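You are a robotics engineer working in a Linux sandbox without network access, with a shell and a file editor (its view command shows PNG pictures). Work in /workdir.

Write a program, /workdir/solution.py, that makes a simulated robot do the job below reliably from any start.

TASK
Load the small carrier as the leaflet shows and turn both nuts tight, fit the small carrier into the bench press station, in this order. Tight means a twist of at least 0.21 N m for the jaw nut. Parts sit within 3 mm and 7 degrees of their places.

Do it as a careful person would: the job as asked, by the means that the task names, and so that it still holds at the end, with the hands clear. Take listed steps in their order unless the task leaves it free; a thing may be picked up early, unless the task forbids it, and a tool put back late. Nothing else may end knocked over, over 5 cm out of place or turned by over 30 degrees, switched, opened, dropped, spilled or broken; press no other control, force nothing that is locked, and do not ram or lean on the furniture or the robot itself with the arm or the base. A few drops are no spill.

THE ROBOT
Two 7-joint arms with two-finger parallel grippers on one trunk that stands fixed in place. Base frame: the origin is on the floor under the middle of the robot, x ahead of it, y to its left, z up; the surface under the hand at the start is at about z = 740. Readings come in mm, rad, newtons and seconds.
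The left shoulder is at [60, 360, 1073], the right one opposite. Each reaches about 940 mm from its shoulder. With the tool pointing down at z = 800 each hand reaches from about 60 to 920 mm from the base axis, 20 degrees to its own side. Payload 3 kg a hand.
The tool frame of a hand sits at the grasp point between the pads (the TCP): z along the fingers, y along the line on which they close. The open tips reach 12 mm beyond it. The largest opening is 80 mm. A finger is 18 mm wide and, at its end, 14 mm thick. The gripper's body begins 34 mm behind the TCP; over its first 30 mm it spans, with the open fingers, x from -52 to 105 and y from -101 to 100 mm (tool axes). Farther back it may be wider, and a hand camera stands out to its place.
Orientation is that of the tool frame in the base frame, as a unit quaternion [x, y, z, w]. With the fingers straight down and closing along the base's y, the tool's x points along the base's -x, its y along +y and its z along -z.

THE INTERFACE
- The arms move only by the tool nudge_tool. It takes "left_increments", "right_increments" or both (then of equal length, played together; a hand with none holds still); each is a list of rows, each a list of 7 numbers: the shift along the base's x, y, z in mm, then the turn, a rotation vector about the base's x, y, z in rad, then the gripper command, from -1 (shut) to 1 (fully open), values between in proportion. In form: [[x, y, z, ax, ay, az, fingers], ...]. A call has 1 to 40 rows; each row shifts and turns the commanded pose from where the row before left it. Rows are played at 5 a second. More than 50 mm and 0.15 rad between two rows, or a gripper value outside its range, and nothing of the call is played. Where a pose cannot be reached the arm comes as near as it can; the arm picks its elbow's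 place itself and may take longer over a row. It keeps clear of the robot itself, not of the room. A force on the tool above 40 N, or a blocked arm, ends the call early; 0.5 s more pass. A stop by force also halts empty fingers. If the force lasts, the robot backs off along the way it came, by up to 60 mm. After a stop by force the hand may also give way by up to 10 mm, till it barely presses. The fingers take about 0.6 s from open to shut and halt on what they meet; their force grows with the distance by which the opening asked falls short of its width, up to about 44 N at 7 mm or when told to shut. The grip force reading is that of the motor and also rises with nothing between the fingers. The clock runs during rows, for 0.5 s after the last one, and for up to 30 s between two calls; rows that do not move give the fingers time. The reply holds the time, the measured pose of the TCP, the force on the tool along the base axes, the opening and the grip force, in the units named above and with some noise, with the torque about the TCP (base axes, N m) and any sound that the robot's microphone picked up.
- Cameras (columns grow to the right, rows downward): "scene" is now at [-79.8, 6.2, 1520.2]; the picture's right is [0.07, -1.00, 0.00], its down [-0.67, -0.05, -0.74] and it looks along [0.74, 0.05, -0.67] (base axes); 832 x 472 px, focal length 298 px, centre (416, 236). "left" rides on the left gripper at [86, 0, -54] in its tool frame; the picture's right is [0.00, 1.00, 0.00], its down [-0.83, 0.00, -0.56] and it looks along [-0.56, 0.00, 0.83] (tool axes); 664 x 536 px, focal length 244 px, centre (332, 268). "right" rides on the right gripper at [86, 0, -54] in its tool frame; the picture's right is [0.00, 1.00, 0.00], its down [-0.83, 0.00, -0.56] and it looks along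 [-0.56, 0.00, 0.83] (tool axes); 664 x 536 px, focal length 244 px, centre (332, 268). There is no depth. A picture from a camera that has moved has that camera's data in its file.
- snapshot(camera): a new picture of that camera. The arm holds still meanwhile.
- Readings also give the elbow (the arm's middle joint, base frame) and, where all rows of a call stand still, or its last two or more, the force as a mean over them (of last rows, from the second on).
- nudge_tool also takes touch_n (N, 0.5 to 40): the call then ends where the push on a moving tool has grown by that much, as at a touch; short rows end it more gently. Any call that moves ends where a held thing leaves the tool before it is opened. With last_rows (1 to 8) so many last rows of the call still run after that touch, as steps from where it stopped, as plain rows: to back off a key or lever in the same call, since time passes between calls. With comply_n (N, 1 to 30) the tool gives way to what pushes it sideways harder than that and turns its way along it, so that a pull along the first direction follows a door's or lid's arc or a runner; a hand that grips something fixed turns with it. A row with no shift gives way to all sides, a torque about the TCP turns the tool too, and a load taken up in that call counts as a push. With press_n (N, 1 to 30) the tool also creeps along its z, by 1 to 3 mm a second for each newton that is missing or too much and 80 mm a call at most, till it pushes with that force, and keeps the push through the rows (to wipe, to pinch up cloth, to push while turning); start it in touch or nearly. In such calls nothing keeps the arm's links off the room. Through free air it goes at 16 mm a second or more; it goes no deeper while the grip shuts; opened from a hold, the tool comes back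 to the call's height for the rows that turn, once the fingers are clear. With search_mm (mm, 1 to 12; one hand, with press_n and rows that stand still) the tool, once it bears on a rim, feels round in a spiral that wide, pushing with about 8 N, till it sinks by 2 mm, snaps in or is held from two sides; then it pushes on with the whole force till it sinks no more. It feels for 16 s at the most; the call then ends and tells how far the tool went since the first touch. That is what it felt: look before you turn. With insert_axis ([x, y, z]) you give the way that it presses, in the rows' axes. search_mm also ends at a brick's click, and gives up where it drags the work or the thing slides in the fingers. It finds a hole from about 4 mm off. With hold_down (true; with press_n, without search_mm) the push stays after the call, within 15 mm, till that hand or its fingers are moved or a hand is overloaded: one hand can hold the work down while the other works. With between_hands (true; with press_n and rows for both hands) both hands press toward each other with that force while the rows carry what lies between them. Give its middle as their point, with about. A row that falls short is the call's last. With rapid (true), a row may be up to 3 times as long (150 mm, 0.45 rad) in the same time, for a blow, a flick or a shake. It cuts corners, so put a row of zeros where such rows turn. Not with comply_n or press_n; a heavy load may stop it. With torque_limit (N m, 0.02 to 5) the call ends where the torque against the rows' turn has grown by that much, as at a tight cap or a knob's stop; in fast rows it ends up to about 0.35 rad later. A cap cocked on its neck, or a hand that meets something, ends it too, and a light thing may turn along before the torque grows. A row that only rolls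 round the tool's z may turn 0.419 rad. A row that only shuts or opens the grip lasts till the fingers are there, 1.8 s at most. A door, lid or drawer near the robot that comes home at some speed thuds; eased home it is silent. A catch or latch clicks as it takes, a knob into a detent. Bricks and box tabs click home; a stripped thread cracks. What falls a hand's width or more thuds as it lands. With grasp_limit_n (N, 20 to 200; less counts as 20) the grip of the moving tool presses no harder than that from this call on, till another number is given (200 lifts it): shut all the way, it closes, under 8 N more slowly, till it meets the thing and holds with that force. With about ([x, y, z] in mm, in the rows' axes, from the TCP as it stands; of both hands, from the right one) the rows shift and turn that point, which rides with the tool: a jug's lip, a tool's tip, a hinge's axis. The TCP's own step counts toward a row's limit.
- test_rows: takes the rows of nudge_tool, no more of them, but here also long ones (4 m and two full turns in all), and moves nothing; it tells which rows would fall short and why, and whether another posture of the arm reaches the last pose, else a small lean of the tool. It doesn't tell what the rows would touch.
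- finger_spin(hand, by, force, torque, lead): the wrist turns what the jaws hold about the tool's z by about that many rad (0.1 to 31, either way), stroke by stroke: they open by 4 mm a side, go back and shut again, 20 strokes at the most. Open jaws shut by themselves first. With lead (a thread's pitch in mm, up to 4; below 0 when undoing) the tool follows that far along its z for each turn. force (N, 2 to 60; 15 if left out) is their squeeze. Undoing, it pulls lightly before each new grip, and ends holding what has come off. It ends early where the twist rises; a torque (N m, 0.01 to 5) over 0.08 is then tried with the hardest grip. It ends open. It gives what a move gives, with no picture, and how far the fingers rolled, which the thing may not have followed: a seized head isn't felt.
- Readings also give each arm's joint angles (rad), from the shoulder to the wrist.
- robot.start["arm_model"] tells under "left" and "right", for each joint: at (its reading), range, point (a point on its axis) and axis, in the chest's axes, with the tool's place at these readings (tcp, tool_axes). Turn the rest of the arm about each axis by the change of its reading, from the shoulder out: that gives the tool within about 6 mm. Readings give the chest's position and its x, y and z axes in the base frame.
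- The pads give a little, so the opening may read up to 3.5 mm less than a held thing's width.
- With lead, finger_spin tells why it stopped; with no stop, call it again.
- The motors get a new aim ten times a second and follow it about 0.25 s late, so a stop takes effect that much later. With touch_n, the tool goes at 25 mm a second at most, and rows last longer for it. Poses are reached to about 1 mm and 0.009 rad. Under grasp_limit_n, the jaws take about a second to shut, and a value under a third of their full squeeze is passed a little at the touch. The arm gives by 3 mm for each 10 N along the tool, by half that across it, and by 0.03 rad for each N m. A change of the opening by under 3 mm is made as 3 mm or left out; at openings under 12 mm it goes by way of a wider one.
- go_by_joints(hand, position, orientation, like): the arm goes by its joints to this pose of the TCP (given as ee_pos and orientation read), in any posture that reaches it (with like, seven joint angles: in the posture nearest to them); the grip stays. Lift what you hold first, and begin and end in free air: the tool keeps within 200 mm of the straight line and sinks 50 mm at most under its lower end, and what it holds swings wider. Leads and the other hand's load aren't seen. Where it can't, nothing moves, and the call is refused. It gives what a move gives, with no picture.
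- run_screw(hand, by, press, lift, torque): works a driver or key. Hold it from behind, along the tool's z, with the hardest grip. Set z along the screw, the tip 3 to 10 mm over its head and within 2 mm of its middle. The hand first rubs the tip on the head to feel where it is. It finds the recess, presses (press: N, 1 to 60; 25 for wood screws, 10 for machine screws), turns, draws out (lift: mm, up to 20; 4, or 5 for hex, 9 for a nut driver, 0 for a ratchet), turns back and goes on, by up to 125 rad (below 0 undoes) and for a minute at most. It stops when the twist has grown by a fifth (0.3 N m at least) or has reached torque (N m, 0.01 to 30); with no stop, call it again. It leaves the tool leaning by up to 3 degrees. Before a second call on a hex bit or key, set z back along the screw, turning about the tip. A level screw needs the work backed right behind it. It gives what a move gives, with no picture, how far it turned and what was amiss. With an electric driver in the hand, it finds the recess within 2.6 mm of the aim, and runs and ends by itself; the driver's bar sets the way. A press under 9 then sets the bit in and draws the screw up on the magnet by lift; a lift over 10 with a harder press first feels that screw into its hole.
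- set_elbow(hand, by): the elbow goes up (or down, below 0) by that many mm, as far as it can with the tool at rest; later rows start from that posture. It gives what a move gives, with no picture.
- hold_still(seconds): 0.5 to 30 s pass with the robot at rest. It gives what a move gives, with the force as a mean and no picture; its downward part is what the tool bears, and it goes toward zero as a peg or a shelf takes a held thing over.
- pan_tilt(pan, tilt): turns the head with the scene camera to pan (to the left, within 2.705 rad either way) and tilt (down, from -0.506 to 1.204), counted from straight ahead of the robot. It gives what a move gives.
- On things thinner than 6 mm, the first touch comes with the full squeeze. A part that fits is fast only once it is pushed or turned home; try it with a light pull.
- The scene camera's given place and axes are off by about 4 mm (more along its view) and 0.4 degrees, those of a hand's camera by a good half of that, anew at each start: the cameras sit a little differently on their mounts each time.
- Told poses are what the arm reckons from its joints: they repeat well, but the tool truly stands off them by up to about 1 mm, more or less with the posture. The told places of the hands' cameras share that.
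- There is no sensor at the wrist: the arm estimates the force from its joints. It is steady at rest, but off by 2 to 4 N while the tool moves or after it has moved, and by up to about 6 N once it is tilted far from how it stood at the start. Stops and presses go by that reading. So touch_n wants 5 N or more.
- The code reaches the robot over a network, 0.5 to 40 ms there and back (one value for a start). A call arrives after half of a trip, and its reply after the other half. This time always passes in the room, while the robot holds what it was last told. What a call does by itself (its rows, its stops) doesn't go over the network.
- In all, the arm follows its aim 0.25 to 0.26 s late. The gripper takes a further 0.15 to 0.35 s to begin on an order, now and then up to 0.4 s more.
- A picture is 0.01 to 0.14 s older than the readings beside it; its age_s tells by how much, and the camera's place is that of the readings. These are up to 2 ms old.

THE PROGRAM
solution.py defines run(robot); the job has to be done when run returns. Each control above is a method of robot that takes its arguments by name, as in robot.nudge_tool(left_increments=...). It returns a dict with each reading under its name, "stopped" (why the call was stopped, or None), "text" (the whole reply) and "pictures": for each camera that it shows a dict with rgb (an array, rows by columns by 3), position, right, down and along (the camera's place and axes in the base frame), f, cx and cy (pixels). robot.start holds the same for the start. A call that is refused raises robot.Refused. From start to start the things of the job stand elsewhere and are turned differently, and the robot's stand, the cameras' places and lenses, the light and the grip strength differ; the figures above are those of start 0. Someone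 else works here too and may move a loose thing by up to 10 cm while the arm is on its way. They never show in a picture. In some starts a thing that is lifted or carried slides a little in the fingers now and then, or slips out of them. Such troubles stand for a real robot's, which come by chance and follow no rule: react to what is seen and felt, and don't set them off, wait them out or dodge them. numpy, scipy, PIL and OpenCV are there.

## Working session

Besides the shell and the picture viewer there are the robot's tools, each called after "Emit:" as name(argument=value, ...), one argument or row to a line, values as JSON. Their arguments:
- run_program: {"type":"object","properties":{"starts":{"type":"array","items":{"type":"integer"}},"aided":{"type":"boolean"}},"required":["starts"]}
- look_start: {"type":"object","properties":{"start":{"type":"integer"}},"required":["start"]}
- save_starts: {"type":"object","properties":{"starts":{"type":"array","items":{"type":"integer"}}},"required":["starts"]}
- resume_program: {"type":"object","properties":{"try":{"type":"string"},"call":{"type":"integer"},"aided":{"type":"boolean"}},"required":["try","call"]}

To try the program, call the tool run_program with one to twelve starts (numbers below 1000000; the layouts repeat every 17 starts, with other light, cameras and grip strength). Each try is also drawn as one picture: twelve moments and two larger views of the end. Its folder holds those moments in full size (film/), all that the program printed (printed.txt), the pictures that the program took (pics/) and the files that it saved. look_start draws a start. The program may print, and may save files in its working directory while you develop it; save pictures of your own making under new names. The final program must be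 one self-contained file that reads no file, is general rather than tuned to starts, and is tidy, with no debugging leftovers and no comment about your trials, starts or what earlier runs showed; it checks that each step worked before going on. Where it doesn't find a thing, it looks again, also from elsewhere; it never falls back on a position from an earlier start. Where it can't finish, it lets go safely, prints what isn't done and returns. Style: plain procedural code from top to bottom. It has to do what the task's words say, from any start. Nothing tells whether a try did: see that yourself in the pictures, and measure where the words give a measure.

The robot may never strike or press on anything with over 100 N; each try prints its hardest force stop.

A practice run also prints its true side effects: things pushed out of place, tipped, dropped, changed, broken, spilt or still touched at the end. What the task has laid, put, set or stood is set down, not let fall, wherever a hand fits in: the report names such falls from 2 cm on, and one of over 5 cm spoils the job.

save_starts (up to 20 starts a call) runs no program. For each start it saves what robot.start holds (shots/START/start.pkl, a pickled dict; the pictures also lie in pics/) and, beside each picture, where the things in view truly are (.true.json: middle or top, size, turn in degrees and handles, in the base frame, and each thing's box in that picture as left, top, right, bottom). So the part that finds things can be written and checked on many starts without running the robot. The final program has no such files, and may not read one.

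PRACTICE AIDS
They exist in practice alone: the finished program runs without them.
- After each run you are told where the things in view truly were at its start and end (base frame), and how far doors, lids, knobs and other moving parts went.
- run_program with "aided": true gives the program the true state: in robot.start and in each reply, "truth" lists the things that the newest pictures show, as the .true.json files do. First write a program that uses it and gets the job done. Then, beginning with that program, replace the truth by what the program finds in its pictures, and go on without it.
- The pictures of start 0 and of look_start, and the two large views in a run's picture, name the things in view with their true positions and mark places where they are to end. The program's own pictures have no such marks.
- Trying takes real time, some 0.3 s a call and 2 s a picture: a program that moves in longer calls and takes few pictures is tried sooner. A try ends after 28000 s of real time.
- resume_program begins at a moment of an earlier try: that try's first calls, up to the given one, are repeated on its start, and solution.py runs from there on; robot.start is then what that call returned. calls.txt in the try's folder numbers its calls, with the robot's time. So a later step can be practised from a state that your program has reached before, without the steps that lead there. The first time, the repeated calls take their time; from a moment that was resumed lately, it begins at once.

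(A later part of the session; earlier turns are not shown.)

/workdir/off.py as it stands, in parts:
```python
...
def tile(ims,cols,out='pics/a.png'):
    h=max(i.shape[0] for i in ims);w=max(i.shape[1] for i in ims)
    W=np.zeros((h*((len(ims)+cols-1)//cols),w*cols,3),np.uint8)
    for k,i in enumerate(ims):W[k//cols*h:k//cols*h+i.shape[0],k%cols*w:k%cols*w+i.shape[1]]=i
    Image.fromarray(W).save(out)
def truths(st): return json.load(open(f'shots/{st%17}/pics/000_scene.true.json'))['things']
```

```bash
cd /workdir && ls && cat src/a_shapes.py
```

```text
cal.pkl
devlib.py
e1.py
e10.py
e11.py
e12.py
e13.py
e2.py
e3.py
e4.py
e5.py
e6.py
e7.py
e8.py
e9.py
geo.py
lib2.py
logs.py
m_cal.py
m_cal2.py
m_car.py
m_fin0.py
m_jaw.py
m_press.py
off.py
pics
runs
sheet.py
shots
solution.py
src
start0
summ.py
t.py
vis0.py
"""Loads the small carrier, tightens its nuts and fits it into the bench press.

Things are found by matching edge models of them to the pictures of the hand cameras.
Lengths are in mm, angles in degrees, and a pose is a 4 x 4 matrix in the base frame.
"""
import cv2
import numpy as np
from scipy.ndimage import gaussian_filter1d
from scipy.spatial import ConvexHull
from scipy.spatial.transform import Rotation

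TABLE = 740.0
SHOULDER = {"left": np.array([60.0, 360.0, 1073.0]), "right": np.array([60.0, -360.0, 1073.0])}
SIDE = {"left": 1, "right": -1}


# ---------------------------------------------------------------- poses

def shift(x=0.0, y=0.0, z=0.0):
    pose = np.eye(4)
    pose[:3, 3] = x, y, z
    return pose


def turn(x=0.0, y=0.0, z=0.0):
    pose = np.eye(4)
    pose[:3, :3] = Rotation.from_rotvec([x, y, z], degrees=True).as_matrix()
    return pose


def upright(x, y, z, yaw=0.0):
    return shift(x, y, z) @ turn(z=yaw)


def moved(pose, points):
    return np.asarray(points, float) @ pose[:3, :3].T + pose[:3, 3]


def yaw_of(pose):
    return np.degrees(np.arctan2(pose[1, 0] - pose[0, 1], pose[0, 0] + pose[1, 1]))


def tilt_of(pose):
    return np.degrees(np.arccos(np.clip(pose[2, 2], -1, 1)))


def wrapped(angle, period=360.0):
    return (angle + period / 2) % period - period / 2


def apart(one, other):
    return np.linalg.norm(one[:2, 3] - other[:2, 3])


inverse = np.linalg.inv
DOWN = turn(y=180)
LENS = shift(85.7, 0, -54.6) @ turn(y=-34.2) @ turn(z=90)


# ---------------------------------------------------------------- shapes
# A shape has edges (a point and a direction in each row), rods (x, y, radius, bottom,
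# top), whose outline depends on where they are seen from, and convex solids that hide.

def shape_of(edges=(), rods=(), solids=()):
    return {"edges": np.reshape(edges, (-1, 6)), "rods": list(rods), "solids": list(solids)}


def joined(*shapes):
    return shape_of(np.vstack([s["edges"] for s in shapes]),
                    [rod for s in shapes for rod in s["rods"]],
                    [solid for s in shapes for solid in s["solids"]])


def placed(shape, pose):
    edges = np.hstack([moved(pose, shape["edges"][:, :3]), shape["edges"][:, 3:] @ pose[:3, :3].T])
    rods = [(*moved(pose, (x, y, 0))[:2], r, z0 + pose[2, 3], z1 + pose[2, 3])
            for x, y, r, z0, z1 in shape["rods"]]
    return shape_of(edges, rods, [solid @ inverse(pose) for solid in shape["solids"]])


def line(start, end, gap):
    start, way = np.array(start, float), np.subtract(end, start)
    length = np.linalg.norm(way)
    count = max(2, int(length / gap))
    along = (np.arange(count)[:, None] + 0.5) / count
    return np.hstack([start + along * way, np.tile(way / length, (count, 1))])


def path(corners, gap):
    return shape_of(np.vstack([line(a, b, gap) for a, b in zip(corners, corners[1:])]))


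def ring(x, y, z, radius):
    angles = np.linspace(0, 2 * np.pi, int(10 + 2 * radius), endpoint=False)
    cos, sin = np.cos(angles), np.sin(angles)
    return shape_of(np.stack([x + radius * cos, y + radius * sin, z + 0 * cos, -sin, cos, 0 * cos], 1))


def frame(x, y, z, half_x, half_y, gap, corner=1.0):
    sides = []
    for s in (1, -1):
        sides.append(line((x - half_x + corner, y + s * half_y, z), (x + half_x - corner, y + s * half_y, z), gap))
        sides.append(line((x + s * half_x, y - half_y + corner, z), (x + s * half_x, y + half_y - corner, z), gap))
    return shape_of(np.vstack(sides))


def hull(points):
    return shape_of(solids=[np.unique(ConvexHull(points).equations.round(5), axis=0)])


def box(x, y, half_x, half_y, bottom, top):
    return hull([(x + a * half_x, y + b * half_y, z) for a in (1, -1) for b in (1, -1) for z in (bottom, top)])


def slab(x, y, half_x, half_y, bottom, top, gap, corner=1.0):
    return joined(frame(x, y, top, half_x, half_y, gap, corner), frame(x, y, bottom, half_x, half_y, gap, corner),
                  box(x, y, half_x, half_y, bottom, top))


def rod(x, y, radius, bottom, top):
    ends = np.vstack([ring(x, y, z, radius)["edges"][:, :3] for z in (bottom, top)])
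    return joined(shape_of(rods=[(x, y, radius, bottom + 1, top - 1)]), hull(ends))


def both_sides(build):
    return joined(build(1), build(-1))


PLATE_OUTLINE = [(-25, 0), (25, 0), (25, 34), (13, 46), (-13, 46), (-25, 34), (-25, 0)]
RAIL_OUTLINE = [(45, 82), (-39, 82), (-70, 94), (-70, 110), (45, 110)]

SHAPES = {
    "carrier": joined(
        slab(0, 0, 54, 80, 0, 12, 6, corner=5),
        both_sides(lambda s: joined(ring(0, 32 * s, 12, 6.4), rod(0, 66 * s, 3.7, 12, 97),
                                    frame(43.5 * s, 0, 19, 2.55, 25.2, 5), frame(43.5 * s, 0, 19, 8, 32, 6),
                                    box(43.5 * s, 0, 8, 32, 12, 19))),
        frame(-64, 0, 30, 10, 16, 6), box(-64, 0, 10, 16, 0, 30),
        box(-110, 0, 36, 14, 9, 37), box(-149.5, 0, 3.5, 20, 2, 43)),
    "press": joined(
        path([(-73, -100, 30), (-73, 100, 30)], 7), path([(-73, -100, 24), (-73, 100, 24)], 7),
        path([(56, -75, 30), (56, 75, 30)], 7), box(17, 0, 90, 110, 0, 30),
        both_sides(lambda s: joined(path([(x, y * s, 42) for x, y in RAIL_OUTLINE], 6),
                                    path([(x, y * s, 30) for x, y in RAIL_OUTLINE[:3]], 6),
                                    hull([(x, y * s, z) for x, y in RAIL_OUTLINE for z in (30, 42)])))),
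    "head board": slab(0, 0, 130, 125, 0, 14, 12, corner=10),
    "jaw board": slab(0, 0, 95, 95, 0, 18, 10, corner=10),
    "dowel": joined(rod(0, 0, 6, 0.7, 25.3), ring(0, 0, 25.6, 5.6), ring(0, 0, 0.4, 5.6)),
    "pad": joined(slab(0, 0, 26, 48, 0, 8, 4, corner=4), both_sides(lambda s: ring(0, 32 * s, 8, 6.4))),
    "side plate": joined(
        both_sides(lambda s: joined(path([(2.4 * s, y, z) for y, z in PLATE_OUTLINE], 3),
                                    path([(-2, 25 * s, 34), (2, 25 * s, 34)], 1),
                                    path([(-2, 13 * s, 46), (2, 13 * s, 46)], 1),
                                    path([(-2, 25 * s, 0), (2, 25 * s, 0)], 1))),
        hull([(x, y, z) for x in (2.4, -2.4) for y, z in PLATE_OUTLINE])),
    "head": joined(
        slab(0, 0, 39, 48, 0, 37, 5, corner=6), slab(0, 0, 23, 36, 37, 54, 4, corner=6),
        both_sides(lambda s: ring(0, 18 * s, 54, 6.6))),
    "jaw": joined(slab(0, 0, 18, 80, 0, 10, 5, corner=4),
                  both_sides(lambda s: joined(ring(0, 18 * s, 10, 7.9), ring(0, 66 * s, 10, 4.5)))),
    "nut": joined(rod(0, 0, 15, 4, 15), ring(0, 0, 15, 14.6), ring(0, 0, 4, 14.8), ring(0, 0, 15, 4.3)),
    "guide": joined(rod(0, 0, 6, 0.7, 39.7), ring(0, 0, 39.7, 5.8), ring(0, 0, 40, 3.2), ring(0, 0, 0.4, 5.6)),
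    "drift": joined(rod(0, 0, 8, 13, 32.5), ring(0, 0, 32.6, 7.7), ring(0, 0, 13, 8), rod(0, 0, 2.9, 0, 13)),
}


def finger_solids(opening):
    """The two fingers, in the tool frame."""
    inner = opening / 2
    outline = [(8, -4), (14, -4), (28, -19), (28, -40), (14, -40)]
    return both_sides(lambda s: joined(box(0, s * (inner + 7), 9.5, 7, -5.5, 11),
                                       hull([(x, s * (inner + y), z) for x in (10, -10) for y, z in outline])))


def pad_edges(opening):
    """The edges of the black pads that the hand's camera sees, in the tool frame."""
    runs = [((8.7, 1, 9.7), (8.7, 8, 9.7)), ((8.7, 9.45, 9.4), (8.7, 9.6, -3.1)), ((6.7, 9.25, -4.6), (-7.3, 9.25, -4.6)),
            ((-9.3, 3, -5), (-9.3, 8, -5)), ((-9.3, 0.4, 0.9), (-9.3, 0.4, -3.6))]
    return joined(*[path([(x, s * (opening / 2 + y), z) for x, y, z in run], 0.8) for run in runs for s in (1, -1)])
```

```bash
cd /workdir && cat src/b_vision.py && cat off.py logs.py
```

```text
# ---------------------------------------------------------------- matching shapes to pictures
# A view has the picture, the camera's pose and lens, and the solids that may hide a thing.

HAND_ROW = 446
DIRECTIONS = 8


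def pixels(view, points):
    """Where points given in the camera's axes lie in the picture."""
    return view["centre"] + view["f"] * points[..., :2] / np.maximum(points[..., 2:], 1.0)


def in_picture(view, spots):
    height, width = view["rgb"].shape[:2]
    return ((spots[..., 0] > 3) & (spots[..., 0] < width - 3)
            & (spots[..., 1] > 3) & (spots[..., 1] < min(HAND_ROW, height - 3)))


def unhidden(points, eye, solids):
    free = np.ones(len(points), bool)
    for planes in solids:
        room = -0.35 - planes[:, 3] - points @ planes[:, :3].T
        rate = (eye - points) @ planes[:, :3].T
        when = room / np.where(abs(rate) < 1e-9, 1e-9, rate)
        free &= np.where(rate < 0, when, 0).max(1, initial=0) >= np.where(rate > 0, when, 1).min(1, initial=1)
    return free


def seen_edges(view, shape, pose):
    """The edge points that nothing hides: in the shape's axes, in the camera's, and their normals in the picture."""
    eye = moved(inverse(pose), view["camera"][:3, 3])
    edges = [shape["edges"]]
    for x, y, radius, bottom, top in shape["rods"]:
        bearing = np.arctan2(eye[1] - y, eye[0] - x)
        graze = np.arccos(min(1.0, radius / max(np.hypot(eye[0] - x, eye[1] - y), 1e-6)))
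        for angle in (bearing + graze, bearing - graze):
            at = (x + radius * np.cos(angle), y + radius * np.sin(angle))
            edges.append(line((*at, bottom), (*at, top), max(2.0, (top - bottom) / 12)))
    edges = np.vstack(edges)
    edges = edges[unhidden(edges[:, :3], eye, shape["solids"] + [planes @ pose for planes in view["solids"]])]
    relative = inverse(view["camera"]) @ pose
    points = moved(relative, edges[:, :3])
    along = pixels(view, points + 0.1 * edges[:, 3:] @ relative[:3, :3].T) - pixels(view, points)
    normals = np.stack([along[:, 1], -along[:, 0]], 1) / (np.linalg.norm(along, axis=1, keepdims=True) + 1e-12)
    ahead = points[:, 2] > 15
    return edges[ahead, :3], points[ahead], normals[ahead]


def edge_offsets(view, spots, normals, reach):
    """For each spot: how far along its normal the likeliest edge lies, and how clear that edge is (0 to 1)."""
    steps = np.arange(-reach - 2, reach + 2.01, 0.5)
    across = np.stack([-normals[:, 1], normals[:, 0]], 1)
    strips = []
    for aside in (-1.2, 0, 1.2):
        grid = (spots[:, None] + steps[:, None] * normals[:, None] + aside * across[:, None] - 0.5).astype(np.float32)
        strips.append(cv2.remap(view["rgb"], grid[..., 0], grid[..., 1], cv2.INTER_CUBIC,
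                                borderMode=cv2.BORDER_REPLICATE))
    profile = np.mean(strips, 0)
    slope = 2 * np.linalg.norm(gaussian_filter1d(profile, 1.0, axis=1, order=1), axis=2)
    askew = np.linalg.norm(strips[2] - strips[0], axis=2) / 2.4
    clear = np.clip((slope - askew) / (5 + 0.05 * profile.mean(2)) - 0.25, 0, 1)
    peak = (slope >= np.roll(slope, 1, 1)) & (slope > np.roll(slope, -1, 1)) & (abs(steps) <= reach)
    merit = peak * clear * slope ** 0.3 * np.exp(-(steps / reach) ** 2)
    rows, best = np.arange(len(spots)), np.clip(merit.argmax(1), 1, len(steps) - 2)
    before, top, after = slope[rows, best - 1], slope[rows, best], slope[rows, best + 1]
    fine = np.clip(0.5 * (before - after) / np.minimum(before - 2 * top + after, -1e-6), -1, 1)
    return steps[best] + 0.5 * fine, clear[rows, best] * peak[rows, best]


def fit(view, shape, pose, spread, reaches=(4, 3, 2, 2, 2)):
    """Refines a pose that is known to within spread (three shifts and three turns in its own axes).

    Returns the pose and the share of the shape's visible edges that the picture bears out.
    """
    start, change, share = pose, np.zeros(6), 0.0
    stiffness = 1 / np.square(np.array(spread, float))
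    for reach in reaches:
        local, points, normals = seen_edges(view, shape, pose)
        spots = pixels(view, points)
        keep = in_picture(view, spots)
        if keep.sum() < max(12, 0.25 * len(keep)):
            return start, 0.0
        local, points, normals, spots = local[keep], points[keep], normals[keep], spots[keep]
        offsets, clear = edge_offsets(view, spots, normals, reach)
        pull = np.hstack([normals, -(normals * points[:, :2]).sum(1, keepdims=True) / points[:, 2:]])
        pull = pull * view["f"] / points[:, 2:] @ (inverse(view["camera"]) @ pose)[:3, :3]
        slopes = np.hstack([pull, np.radians(np.cross(local, pull))])
        weights = 2 * clear / (1 + (offsets / (0.4 * reach)) ** 2) ** 2
        change += np.linalg.solve(slopes.T @ (slopes * weights[:, None]) + np.diag(stiffness),
                                  slopes.T @ (weights * offsets) - stiffness * change)
        pose = start @ shift(*change[:3]) @ turn(*change[3:])
        share = np.mean(np.minimum(2 * clear, 1) * np.clip(1.6 - abs(offsets), 0, 1))
    return pose, share


def edge_maps(view):
    """For each direction, a picture of how clear an edge of that direction is near each pixel."""
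    if "maps" not in view:
        smooth = cv2.GaussianBlur(view["rgb"], (0, 0), 0.7)
        right, down = cv2.Sobel(smooth, -1, 1, 0) / 8, cv2.Sobel(smooth, -1, 0, 1) / 8
        slopes = [np.linalg.norm(right * np.cos(a) + down * np.sin(a), axis=2)
                  for a in np.linspace(0, np.pi, DIRECTIONS, endpoint=False)]
        maps = []
        for k, slope in enumerate(slopes):
            clear = np.maximum(slope - 1.3 * slopes[k - DIRECTIONS // 2] - 1, 0)
            clear = (clear / (clear + 2 + 0.03 * smooth.mean(2))).astype(np.float32)
            maps.append(cv2.GaussianBlur(cv2.dilate(clear, np.ones((3, 3), np.uint8)), (0, 0), 1.0))
        view["maps"] = np.array(maps)
    return view["maps"]


def best_shift(view, shape, pose, shifts):
    """Of the given shifts of a pose (base axes), the one that matches best: its merit and the shifted pose."""
    _, points, normals = seen_edges(view, shape, pose)
    if len(points) < 12:
        return 0.0, pose
    some = np.unique(np.linspace(0, len(points) - 1, 90).astype(int))
    ways = np.round(np.arctan2(normals[some, 1], normals[some, 0]) / np.pi * DIRECTIONS).astype(int) % DIRECTIONS
    spots = pixels(view, points[some] + (shifts @ view["camera"][:3, :3])[:, None])
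    inside = in_picture(view, spots)
    spots = (spots * inside[..., None]).astype(int)
    merits = np.where(inside, edge_maps(view)[ways, spots[..., 1], spots[..., 0]], 0.1).sum(1) / (len(some) + 8)
    return merits.max(), shift(*shifts[merits.argmax()]) @ pose


def search(view, shape, poses, axes, half_widths, spread):
    """Tries each pose, shifted along two axes, and refines the best. Returns (pose, share), best first."""
    trials = []
    for pose in poses:
        step = 1.6 * np.linalg.norm(pose[:3, 3] - view["camera"][:3, 3]) / view["f"]
        first, second = np.meshgrid(*[np.linspace(-half, half, 1 + 2 * int(half / step / 1.5 + 0.9))
                                      for half in half_widths])
        trials.append(best_shift(view, shape, pose, np.stack([first.ravel(), second.ravel()], 1) @ np.array(axes)))
    picked = []
    for _, pose in sorted(trials, key=lambda trial: -trial[0]):
        if len(picked) < 8 and sum(np.linalg.norm(pose[:3, 3] - other[:3, 3]) < 8 for other in picked) < 2:
            picked.append(pose)
    return sorted((fit(view, shape, pose, spread) for pose in picked), key=lambda found: -found[1])


def search_level(view, shape, guess, radius, yaws, stance=np.eye(4)):
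    """Searches the level of guess, within radius of it and at the given turns from it."""
    count = int(np.ceil(radius / 35))
    centres = (2 * np.arange(count) + 1 - count) * radius / count
    poses = [shift(x, y) @ guess @ turn(z=yaw) @ stance for x in centres for y in centres for yaw in yaws]
    spread = [*abs(stance[:3, :3].T @ (4, 4, 0.7)), *abs(stance[:3, :3].T @ (0.1, 0.1, 4))]
    return search(view, shape, poses, [(1, 0, 0), (0, 1, 0)], (radius / count,) * 2, spread)


def lens_pose(view, tool, opening):
    """Where a hand's camera truly sits on its tool, from how it sees the two pads."""
    pads = pad_edges(opening)
    view = dict(view, camera=tool @ LENS, solids=[])
    across, downward, along = view["camera"][:3, :3].T
    poses = [shift(*along * depth) @ tool for depth in range(-12, 13, 2)]
    pose, share = search(view, pads, poses, [across, downward], (8, 8), (2, 2, 2, 0.15, 0.15, 0.15))[0]
    pose, share = fit(view, pads, pose, (2, 2, 2, 0.15, 0.15, 0.15))
    return inverse(pose) @ view["camera"], share
import glob,json,pickle,time
from PIL import Image
exec(open('src/a_shapes.py').read()+open('src/b_vision.py').read())
np.set_printoptions(precision=2,suppress=True,linewidth=170)
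def loadview(f,lens=None,opening=80,solids=()):
    c=json.load(open(f.replace('.png','.json')));T=np.eye(4)
    T[:3,:3]=Rotation.from_matrix(np.stack([c['right'],c['down'],c['along']],1)).as_matrix();T[:3,3]=c['position']
    tool=T@inverse(LENS)
    return dict(rgb=np.array(Image.open(f).convert('RGB')).astype(np.float32),f=c['f'],centre=np.array([c['cx'],c['cy']]),tool=tool,camera=tool@(LENS if lens is None else lens),solids=placed(finger_solids(opening),tool)['solids']+list(solids))
def overlay(view,shape,pose,size=330,g=0.7):
    l,p,n=seen_edges(view,shape,pose);uv=pixels(view,p);k=in_picture(view,uv);uv=uv[k];n=n[k]
    if len(uv)==0: return np.zeros((size,size,3),np.uint8)
    off,cl=edge_offsets(view,uv,n,2)
    c=(uv.min(0)+uv.max(0))/2;half=(uv.max(0)-uv.min(0)).max()/2*1.08+8;s=size/2/half
    M=np.array([[-s,0,size/2-0.5+s*(c[0]-0.5)],[0,-s,size/2-0.5+s*(c[1]-0.5)]])
    im=cv2.warpAffine((255*(view['rgb']/255)**g).astype(np.uint8),M,(size,size),flags=cv2.INTER_CUBIC)
    for a,o,q in zip(uv,off,cl):
        x=M@[a[0]-.5,a[1]-.5,1];cv2.circle(im,(int(round(x[0])),int(round(x[1]))),1,(0,255,0) if abs(o)<1 and q>.25 else (255,0,0),-1)
    return im
def tile(ims,cols,out='pics/a.png'):
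    h=max(i.shape[0] for i in ims);w=max(i.shape[1] for i in ims)
    W=np.zeros((h*((len(ims)+cols-1)//cols),w*cols,3),np.uint8)
    for k,i in enumerate(ims):W[k//cols*h:k//cols*h+i.shape[0],k%cols*w:k%cols*w+i.shape[1]]=i
    Image.fromarray(W).save(out)
def truths(st): return json.load(open(f'shots/{st%17}/pics/000_scene.true.json'))['things']
import pickle,glob,json,numpy as np
from PIL import Image
def loadlog(run):
    L=pickle.load(open(f'runs/{run}/log.pkl','rb'))
    F=sorted(glob.glob(f'runs/{run}/pics/*.png'));F=[f for f in F if '/000_' not in f][-len(L):]
    for l,f in zip(L,F): l['file']=f
    return L
```

```bash
cd /workdir && cat devlib.py lib2.py
```

```text
import numpy as np, time, json, pickle
from scipy.spatial.transform import Rotation as Rot
np.set_printoptions(precision=2,suppress=True,linewidth=160)
DOWN=np.array([[-1.,0,0],[0,1,0],[0,0,-1]])
class S: pass
def Rz(d): return Rot.from_euler('z',d,degrees=True).as_matrix()
def Ry(d): return Rot.from_euler('y',d,degrees=True).as_matrix()
def Rx(d): return Rot.from_euler('x',d,degrees=True).as_matrix()
def mat(a): return Rot.from_rotvec([a[1],a[2],0],degrees=True).as_matrix()@Rz(a[0])@DOWN
def ang(R,near):
    z=-R[:,2];ax=np.cross([0,0,1.],z);n=np.linalg.norm(ax);w=ax/max(n,1e-9)*np.arctan2(n,z[2])
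    M=Rot.from_rotvec(-w).as_matrix()@R@DOWN;y=np.degrees(np.arctan2(M[1,0],M[0,0]))
    return np.array([near+(y-near+180)%360-180,*np.degrees(w[:2])])
def lean(az,by): return np.array([by*np.sin(np.radians(az)),-by*np.cos(np.radians(az))])
def init(robot):
    S.robot=robot; S.r=robot.start; S.g={h:min(1,robot.start[h+'_grip_width']/40-1) for h in('left','right')}
    S.cmd={h:(pos(h),ang(rot(h),-70 if h=='left' else 80)) for h in('left','right')}; S.q=False; S.log=[]; S.T={}
    S.truth=S.r.get('truth',[])
def pos(h): return np.array(S.r[h+'_ee_pos'])
def rot(h): return Rot.from_quat(S.r[h+'_orientation']).as_matrix()
def show(h,tag=''):
    r=S.r
    if not S.q or r['stopped']: print(tag,h[0],'t',r['t'],pos(h),ang(rot(h),S.cmd[h][1][0]),'F',r[h+'_ft_force'],'T',r[h+'_ft_torque'],'w',r[h+'_grip_width'],r[h+'_gripper_force'],r['stopped'] or '')
def sync(h): S.cmd[h]=(pos(h),ang(rot(h),S.cmd[h][1][0]))
def call(h,rows,**k):
    S.r=S.robot.nudge_tool(**{h+'_increments':[[float(x) for x in r] for r in rows]},**k)
def go(h,p,a=None,step=45,astep=8,w=None,tag='go',**k):
    p0,a0=S.cmd[h];p=np.array(p,float)
    a=a0 if a is None else np.array([a,0,0.]) if np.isscalar(a) else np.array(a,float)
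    n=int(max(1,np.ceil(np.linalg.norm(p-p0)/step),np.ceil(np.linalg.norm(a-a0)/astep)))
    if w is not None: S.g[h]=w/40-1
    M=[mat(a0+(a-a0)*i/n) for i in range(n+1)]
    rows=[[*((p-p0)/n),*Rot.from_matrix(M[i+1]@M[i].T).as_rotvec(),S.g[h]] for i in range(n)]
    for i in range(0,len(rows),40):
        call(h,rows[i:i+40],**k)
        if S.r['stopped']: break
    S.cmd[h]=(p,a)
    if S.r['stopped'] or np.linalg.norm(p-pos(h))>6: sync(h)
    if tag: show(h,tag)
    return S.r
def grip(h,w,tag='grip',**k):
    S.g[h]=w/40-1;call(h,[[0]*6+[S.g[h]]]*3,**k);show(h,tag)
def settle(h,p,tol=0.25,n=4):
    for i in range(n):
        e=np.array(p)-pos(h)
        if np.linalg.norm(e[:2])<tol and abs(e[2])<1:break
        go(h,S.cmd[h][0]+e,tag='')
    print('   settle',i,np.array(p)-pos(h),'cmd-off',S.cmd[h][0]-pos(h))
def press(h,n=5,tag='press',**k):
    call(h,[[0]*6+[S.g[h]]]*n,**k);sync(h);show(h,tag);txt()
def txt():
    for l in S.r['text'].split('\n'):
        if not l.startswith(('left_','right_','t:','chest','head pan','left j','right j')): print('     >',l[:300])
def still(t=0.5): S.r=S.robot.hold_still(seconds=t)
def snap(c,tag=''):
    still()
    r=S.robot.snapshot(camera=c)
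    p=r['pictures'][c];S.log.append(dict(tag=tag,cam=c,pic={k:v for k,v in p.items() if k!='rgb'},r={k:v for k,v in S.r.items() if k!='pictures'}));pickle.dump(S.log,open('log.pkl','wb'))
    S.truth=r.get('truth',[])
    return p
def truth(name,near=None):
    L=[t for t in S.truth if t['name']==name]
    if near is not None: L.sort(key=lambda t:np.linalg.norm(np.array(t['centre'][:2])-near[:2]))
    return L
def tr(name,near=None):
    for t in truth(name,near)[:1 if near is not None else 9]: print('   truth',name,t['centre'],t['yaw'],'tilt',t['tilt'],t['foot_top_z'])
def carrier():
    t=truth('small carrier')[0];a=t['yaw']+90
    C=np.array(t['centre'])+Rz(a)@[49.5,0,0];C[2]=0
    return C,a
def pick(h,name,P,yaw,z,wopen,up=900,off=(0,0,0),ln=(0,0)):
    sync(h);P=np.array([P[0],P[1],0.])+off;a=[yaw,*ln]
    go(h,[*S.cmd[h][0][:2],max(up,S.cmd[h][0][2])],tag='')
    go(h,P+[0,0,up],a,w=wopen,tag='')
    go(h,P+[0,0,z+40],tag='');settle(h,P+[0,0,z+40]);snap(h,'pre '+name)
    go(h,S.cmd[h][0]-[0,0,40],step=10,touch_n=8,tag='down')
    grip(h,0);go(h,S.cmd[h][0]+[0,0,30],step=10,tag='');go(h,P+[0,0,up],tag='up');snap(h,'held '+name);tr(name,P)
def put(h,name,P,yaw,z,wopen,up=900,hov=22,off=(0,0,0),force=12,tol=1.5,search=True,keep=False):
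    P=np.array([P[0],P[1],0.]);Q=P+off
    go(h,Q+[0,0,up],yaw,tag='');go(h,Q+[0,0,z+hov],step=25,tag='');settle(h,Q+[0,0,z+hov]);snap(h,'hover '+name);show(h,'hover');tr(name,P);print('   aim',P)
    go(h,S.cmd[h][0]-[0,0,hov+2],step=3,touch_n=7,tag='ins')
    if pos(h)[2]>z+tol:
        press(h,15,press_n=force)
    if pos(h)[2]>z+tol and search:
        press(h,5,press_n=force,search_mm=4)
    if keep: return
    snap(h,'in '+name);tr(name,P)
    grip(h,wopen);go(h,S.cmd[h][0]+[0,0,30],step=10,tag='');go(h,Q+[0,0,up],tag='');snap(h,'after '+name);tr(name,P);tr('small carrier')
```

```bash
cd /workdir && cat e13.py; echo ------; cat e12.py; echo -----; cat e8.py; ls runs; ls runs/006_start0 runs/006_start0/pics
```

```text
def run(robot):
    init(robot);h='right'
    j=S.r[h+'_joint angles'];S.cmd[h]=(pos(h),ang(rot(h),np.degrees(j[0]+j[2]-j[6])))
    snap('scene');C,a=carrier();print(C,a)
    at=lambda x,y:C+Rz(a)@[x,y,0]
    S.q=True
    def info(y):
        T=S.r.get('truth') or S.truth
        S.truth=T;n=truth('jaw nut',at(0,y))[0];c=truth('small carrier')[0];j=truth('clamp jaw')[0]
        return f"nut {n['yaw']:.0f} {n['foot_top_z'][0]:.0f} car {c['yaw']:.0f} {c['centre'][0]:.0f} {c['centre'][1]:.0f} jaw {j['foot_top_z']}"
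    for y,steps in((66,[40]*7),(-66,[3]*6),(66,[3]*6)):
        C,a=carrier()
        go(h,[*pos(h)[:2],865],w=46);go(h,at(0,y)+[0,0,865],230);go(h,at(0,y)+[0,0,839]);settle(h,at(0,y)+[0,0,839]);grip(h,0)
        snap(h);print('start',S.r[h+'_ft_torque'],info(y))
        for s in steps:
            p,A=S.cmd[h];go(h,p,A-[s,0,0],astep=3,tag='');t=S.r[h+'_ft_torque'][2]
            snap(h);print('%.1f'%ang(rot(h),A[0])[0],t,S.r[h+'_ft_torque'][2],S.r[h+'_ft_force'],info(y));txt()
            if s>10 and abs(t)>0.35:break
        grip(h,46);snap(h);print('open',S.r[h+'_ft_torque'],info(y))
------
CAM=np.array([86.,0,-54])
def run(robot):
    init(robot);h='right'
    j=S.r[h+'_joint angles'];S.cmd[h]=(pos(h),ang(rot(h),np.degrees(j[0]+j[2]-j[6])))
    snap('scene');C,a=carrier();print(C,a)
    at=lambda x,y:C+Rz(a)@[x,y,0]
    go(h,[*pos(h)[:2],900],w=80,tag='')
    R=Rz(70)@Ry(-30)@DOWN;al=R@np.array([-0.56,0,0.83])
    go(h,np.array([780,90,790])-al*380-R@CAM,ang(R,70))
    h='left'
    G=at(0,0)
    go(h,G+[0,0,920],a-90,w=52,tag='');go(h,G+[0,0,850],tag='');settle(h,G+[0,0,850])
    go(h,S.cmd[h][0]-[0,0,26],step=4,touch_n=6);go(h,S.cmd[h][0]+[0,0,1.5]);snap(h)
    grip(h,0);snap('right');tr('small carrier')
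    go(h,G+[0,0,842],step=3);snap('right');tr('small carrier');show(h)
    go(h,[720,90,842],-90,step=10);snap('right');tr('small carrier');show(h)
    go(h,[770,90,856],[-90,0,-11],step=5,astep=1);snap('right');tr('small carrier');show(h)
    go(h,[840,90,858],step=8);snap('right');tr('small carrier');show(h);snap(h)
    go(h,[840,90,846],step=2,touch_n=10);snap('right');tr('small carrier');show(h)
    grip(h,52);go(h,S.cmd[h][0]+[-12,0,60]);snap('right');tr('small carrier');snap(h)
    t=truth('small carrier')[0]
    go(h,[680,90,930],[0,0,-25]);snap(h);snap('scene')
    G=np.array([886.5,90,770])+Ry(-10)@[-30-110,0,23]
    go(h,G+[-20,0,45],w=50);go(h,G,step=8,touch_n=8);grip(h,0);snap('right');tr('small carrier')
    G=np.array([886.5-140,90,795])
    go(h,G,[0,0,-15],step=3,astep=1);snap('right');tr('small carrier');show(h)
    go(h,G+[60,0,0],[0,0,-20],step=6,touch_n=20);snap('right');tr('small carrier');show(h)
    go(h,[856,90,794],[0,0,-25],step=4,touch_n=20);snap('right');tr('small carrier');show(h)
    grip(h,50);go(h,S.cmd[h][0]+[-30,0,60]);snap(h);snap('scene');tr('small carrier')
-----
def run(robot):
    init(robot);h='right'
    snap('scene');T0=S.truth
    get=lambda n:[t for t in T0 if t['name']==n]
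    C,a=carrier();print(C,a)
    at=lambda x,y:C+Rz(a)@[x,y,0]
    t=get('clamp jaw')[0]
    pick(h,'clamp jaw',t['centre'],t['yaw']+180,770.5,56,up=900)
    put(h,'clamp jaw',at(0,0),a+90,826.5,50,hov=32)
    for t,y in zip(get('jaw nut'),(66,-66)):
        pick(h,'jaw nut',t['centre'],t['yaw']+180,773,50,up=900)
        put(h,'jaw nut',at(0,y),a+90,839,50,hov=22,search=False,keep=True,force=5)
        snap(h,'nut on');tr('jaw nut',at(0,y))
        for i in range(4):
            S.r=robot.finger_spin(hand=h,by=31,force=15,torque=0.3,lead=1.25);sync(h);show(h,'spin');txt();S.g[h]=S.r[h+'_grip_width']/40-1
            snap(h,'spun');tr('jaw nut',at(0,y));tr('small carrier')
            if S.r['stopped'] or pos(h)[2]<840:break
        grip(h,50);go(h,S.cmd[h][0]+[0,0,60])
002_start6
003_start2
004_start2
005_start2
006_start0
006_start1
006_start10
006_start11
006_start12
006_start3
006_start4
006_start5
006_start6
006_start7
006_start8
006_start9
007_start1
007_start12
007_start13
007_start14
007_start3
007_start4
008_start1
009_start1
010_start1
011_start1
012_start1
013_start1
014_start1
015_start1
016_start1
runs/006_start0:
calls.txt
film
film.png
pics
printed.txt
solution.py

runs/006_start0/pics:
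000_left.json
000_left.png
000_right.json
000_right.png
000_scene.json
000_scene.png
002_right.json
002_right.png
004_left.json
004_left.png
007_left.json
007_left.png
008_scene.json
008_scene.png
011_left.json
011_left.png
016_left.json
016_left.png
021_left.json
021_left.png
026_left.json
026_left.png
031_left.json
031_left.png
035_left.json
035_left.png
040_left.json
040_left.png
046_right.json
046_right.png
051_right.json
051_right.png
056_right.json
056_right.png
061_right.json
061_right.png
066_right.json
066_right.png
070_right.json
070_right.png
075_right.json
075_right.png
```

View /workdir/start0/pics/000_scene.png

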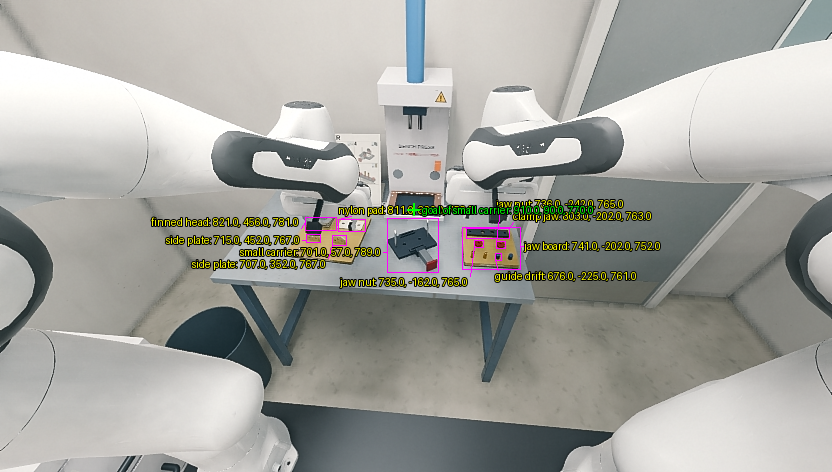

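```bash
cd /workdir && cat e6.py | head -60; python -c "
from off import *
ims=[np.array(Image.open(f'runs/006_start0/pics/{f}.png').convert('RGB'))[::-1,::-1] for f in ('002_right','004_left','007_left')]
tile(ims,3)
for t in truths(0): print(t)
"
```

```text
def run(robot):
    init(robot);h='left'
    T0=S.truth
    C,a=carrier();print(C,a)
    go('right',[500,-330,1000])
    G=C+Rz(a)@[-88,0,0]
    go(h,G+[0,0,900],a,w=60);go(h,G+[0,0,800],step=30)
    go(h,G+[0,0,763],step=10,touch_n=8);still();show(h,'before')
    grip(h,0);snap(h);tr('small carrier')
    go(h,G+[0,0,803],step=8);still(1);show(h,'lifted');snap(h);tr('small carrier')
    still(3);show(h,'lifted');snap(h);tr('small carrier')
    N=np.array([640,90,0.]);G=N+[-88,0,0]
    go(h,G+[0,0,803],0,step=20,astep=4);snap(h);tr('small carrier')
    go(h,G+[0,0,760],step=5,touch_n=10);txt()
    grip(h,60);go(h,G+[0,0,900]);snap(h);tr('small carrier')
{'name': 'small carrier', 'centre': [701.0, 57.0, 789.0], 'size': [160.0, 207.0, 98.0], 'yaw': -58.0, 'tilt': 0, 'foot_top_z': [740.0, 838.0], 'handles': [[650.0, 25.0, 763.0]], 'box': [387, 218, 438, 272]}
{'name': 'carrier dowel', 'centre': [657.0, 482.0, 757.0], 'size': [12.0, 12.0, 26.0], 'yaw': -95.0, 'tilt': 0, 'foot_top_z': [744.0, 770.0]}
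{'name': 'side plate', 'centre': [715.0, 452.0, 767.0], 'size': [50.0, 5.0, 46.0], 'yaw': -95.0, 'tilt': 0, 'foot_top_z': [744.0, 790.0], 'box': [306, 234, 320, 242]}
{'name': 'carrier dowel', 'centre': [654.0, 437.0, 757.0], 'size': [12.0, 12.0, 26.0], 'yaw': -95.0, 'tilt': 0, 'foot_top_z': [744.0, 770.0]}
{'name': 'side plate', 'centre': [707.0, 352.0, 767.0], 'size': [50.0, 5.0, 46.0], 'yaw': -95.0, 'tilt': 0, 'foot_top_z': [744.0, 790.0], 'box': [332, 235, 346, 245]}
{'name': 'nylon pad', 'centre': [811.0, 332.0, 758.0], 'size': [96.0, 52.0, 8.0], 'yaw': -95.0, 'tilt': 0, 'foot_top_z': [754.0, 762.0], 'box': [338, 219, 365, 231]}
{'name': 'finned head', 'centre': [821.0, 456.0, 781.0], 'size': [96.0, 78.0, 54.0], 'yaw': -95.0, 'tilt': 0, 'foot_top_z': [754.0, 808.0], 'box': [305, 217, 336, 230]}
{'name': 'clamp jaw', 'centre': [803.0, -202.0, 763.0], 'size': [160.0, 36.0, 10.0], 'yaw': -89.0, 'tilt': 0, 'foot_top_z': [758.0, 768.0], 'box': [466, 228, 509, 238]}
{'name': 'short guide', 'centre': [675.0, -137.0, 764.0], 'size': [12.0, 12.0, 40.0], 'yaw': -89.0, 'tilt': 0, 'foot_top_z': [744.0, 784.0]}
{'name': 'guide drift', 'centre': [676.0, -225.0, 761.0], 'size': [16.0, 16.0, 33.0], 'yaw': -89.0, 'tilt': 0, 'foot_top_z': [745.0, 778.0], 'box': [495, 253, 501, 260]}
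{'name': 'short guide', 'centre': [675.0, -181.0, 764.0], 'size': [12.0, 12.0, 40.0], 'yaw': -89.0, 'tilt': 0, 'foot_top_z': [744.0, 784.0]}
{'name': 'guide drift', 'centre': [676.0, -269.0, 761.0], 'size': [16.0, 16.0, 33.0], 'yaw': -89.0, 'tilt': 0, 'foot_top_z': [745.0, 778.0]}
{'name': 'jaw nut', 'centre': [735.0, -162.0, 765.0], 'size': [30.0, 30.0, 15.0], 'yaw': -89.0, 'tilt': 0, 'foot_top_z': [758.0, 773.0], 'box': [474, 240, 483, 247]}
{'name': 'jaw nut', 'centre': [736.0, -242.0, 765.0], 'size': [30.0, 30.0, 15.0], 'yaw': -89.0, 'tilt': 0, 'foot_top_z': [758.0, 773.0], 'box': [496, 241, 505, 248]}
{'name': 'bench press station', 'top': [910.0, 90.0, 770.0], 'size': [164.0, 211.0], 'yaw': -90.0}
{'name': 'jaw board', 'centre': [741.0, -202.0, 752.0], 'size': [190.0, 190.0, 24.0], 'yaw': -89.0, 'tilt': 0, 'foot_top_z': [740.0, 764.0], 'box': [462, 227, 520, 269]}
```

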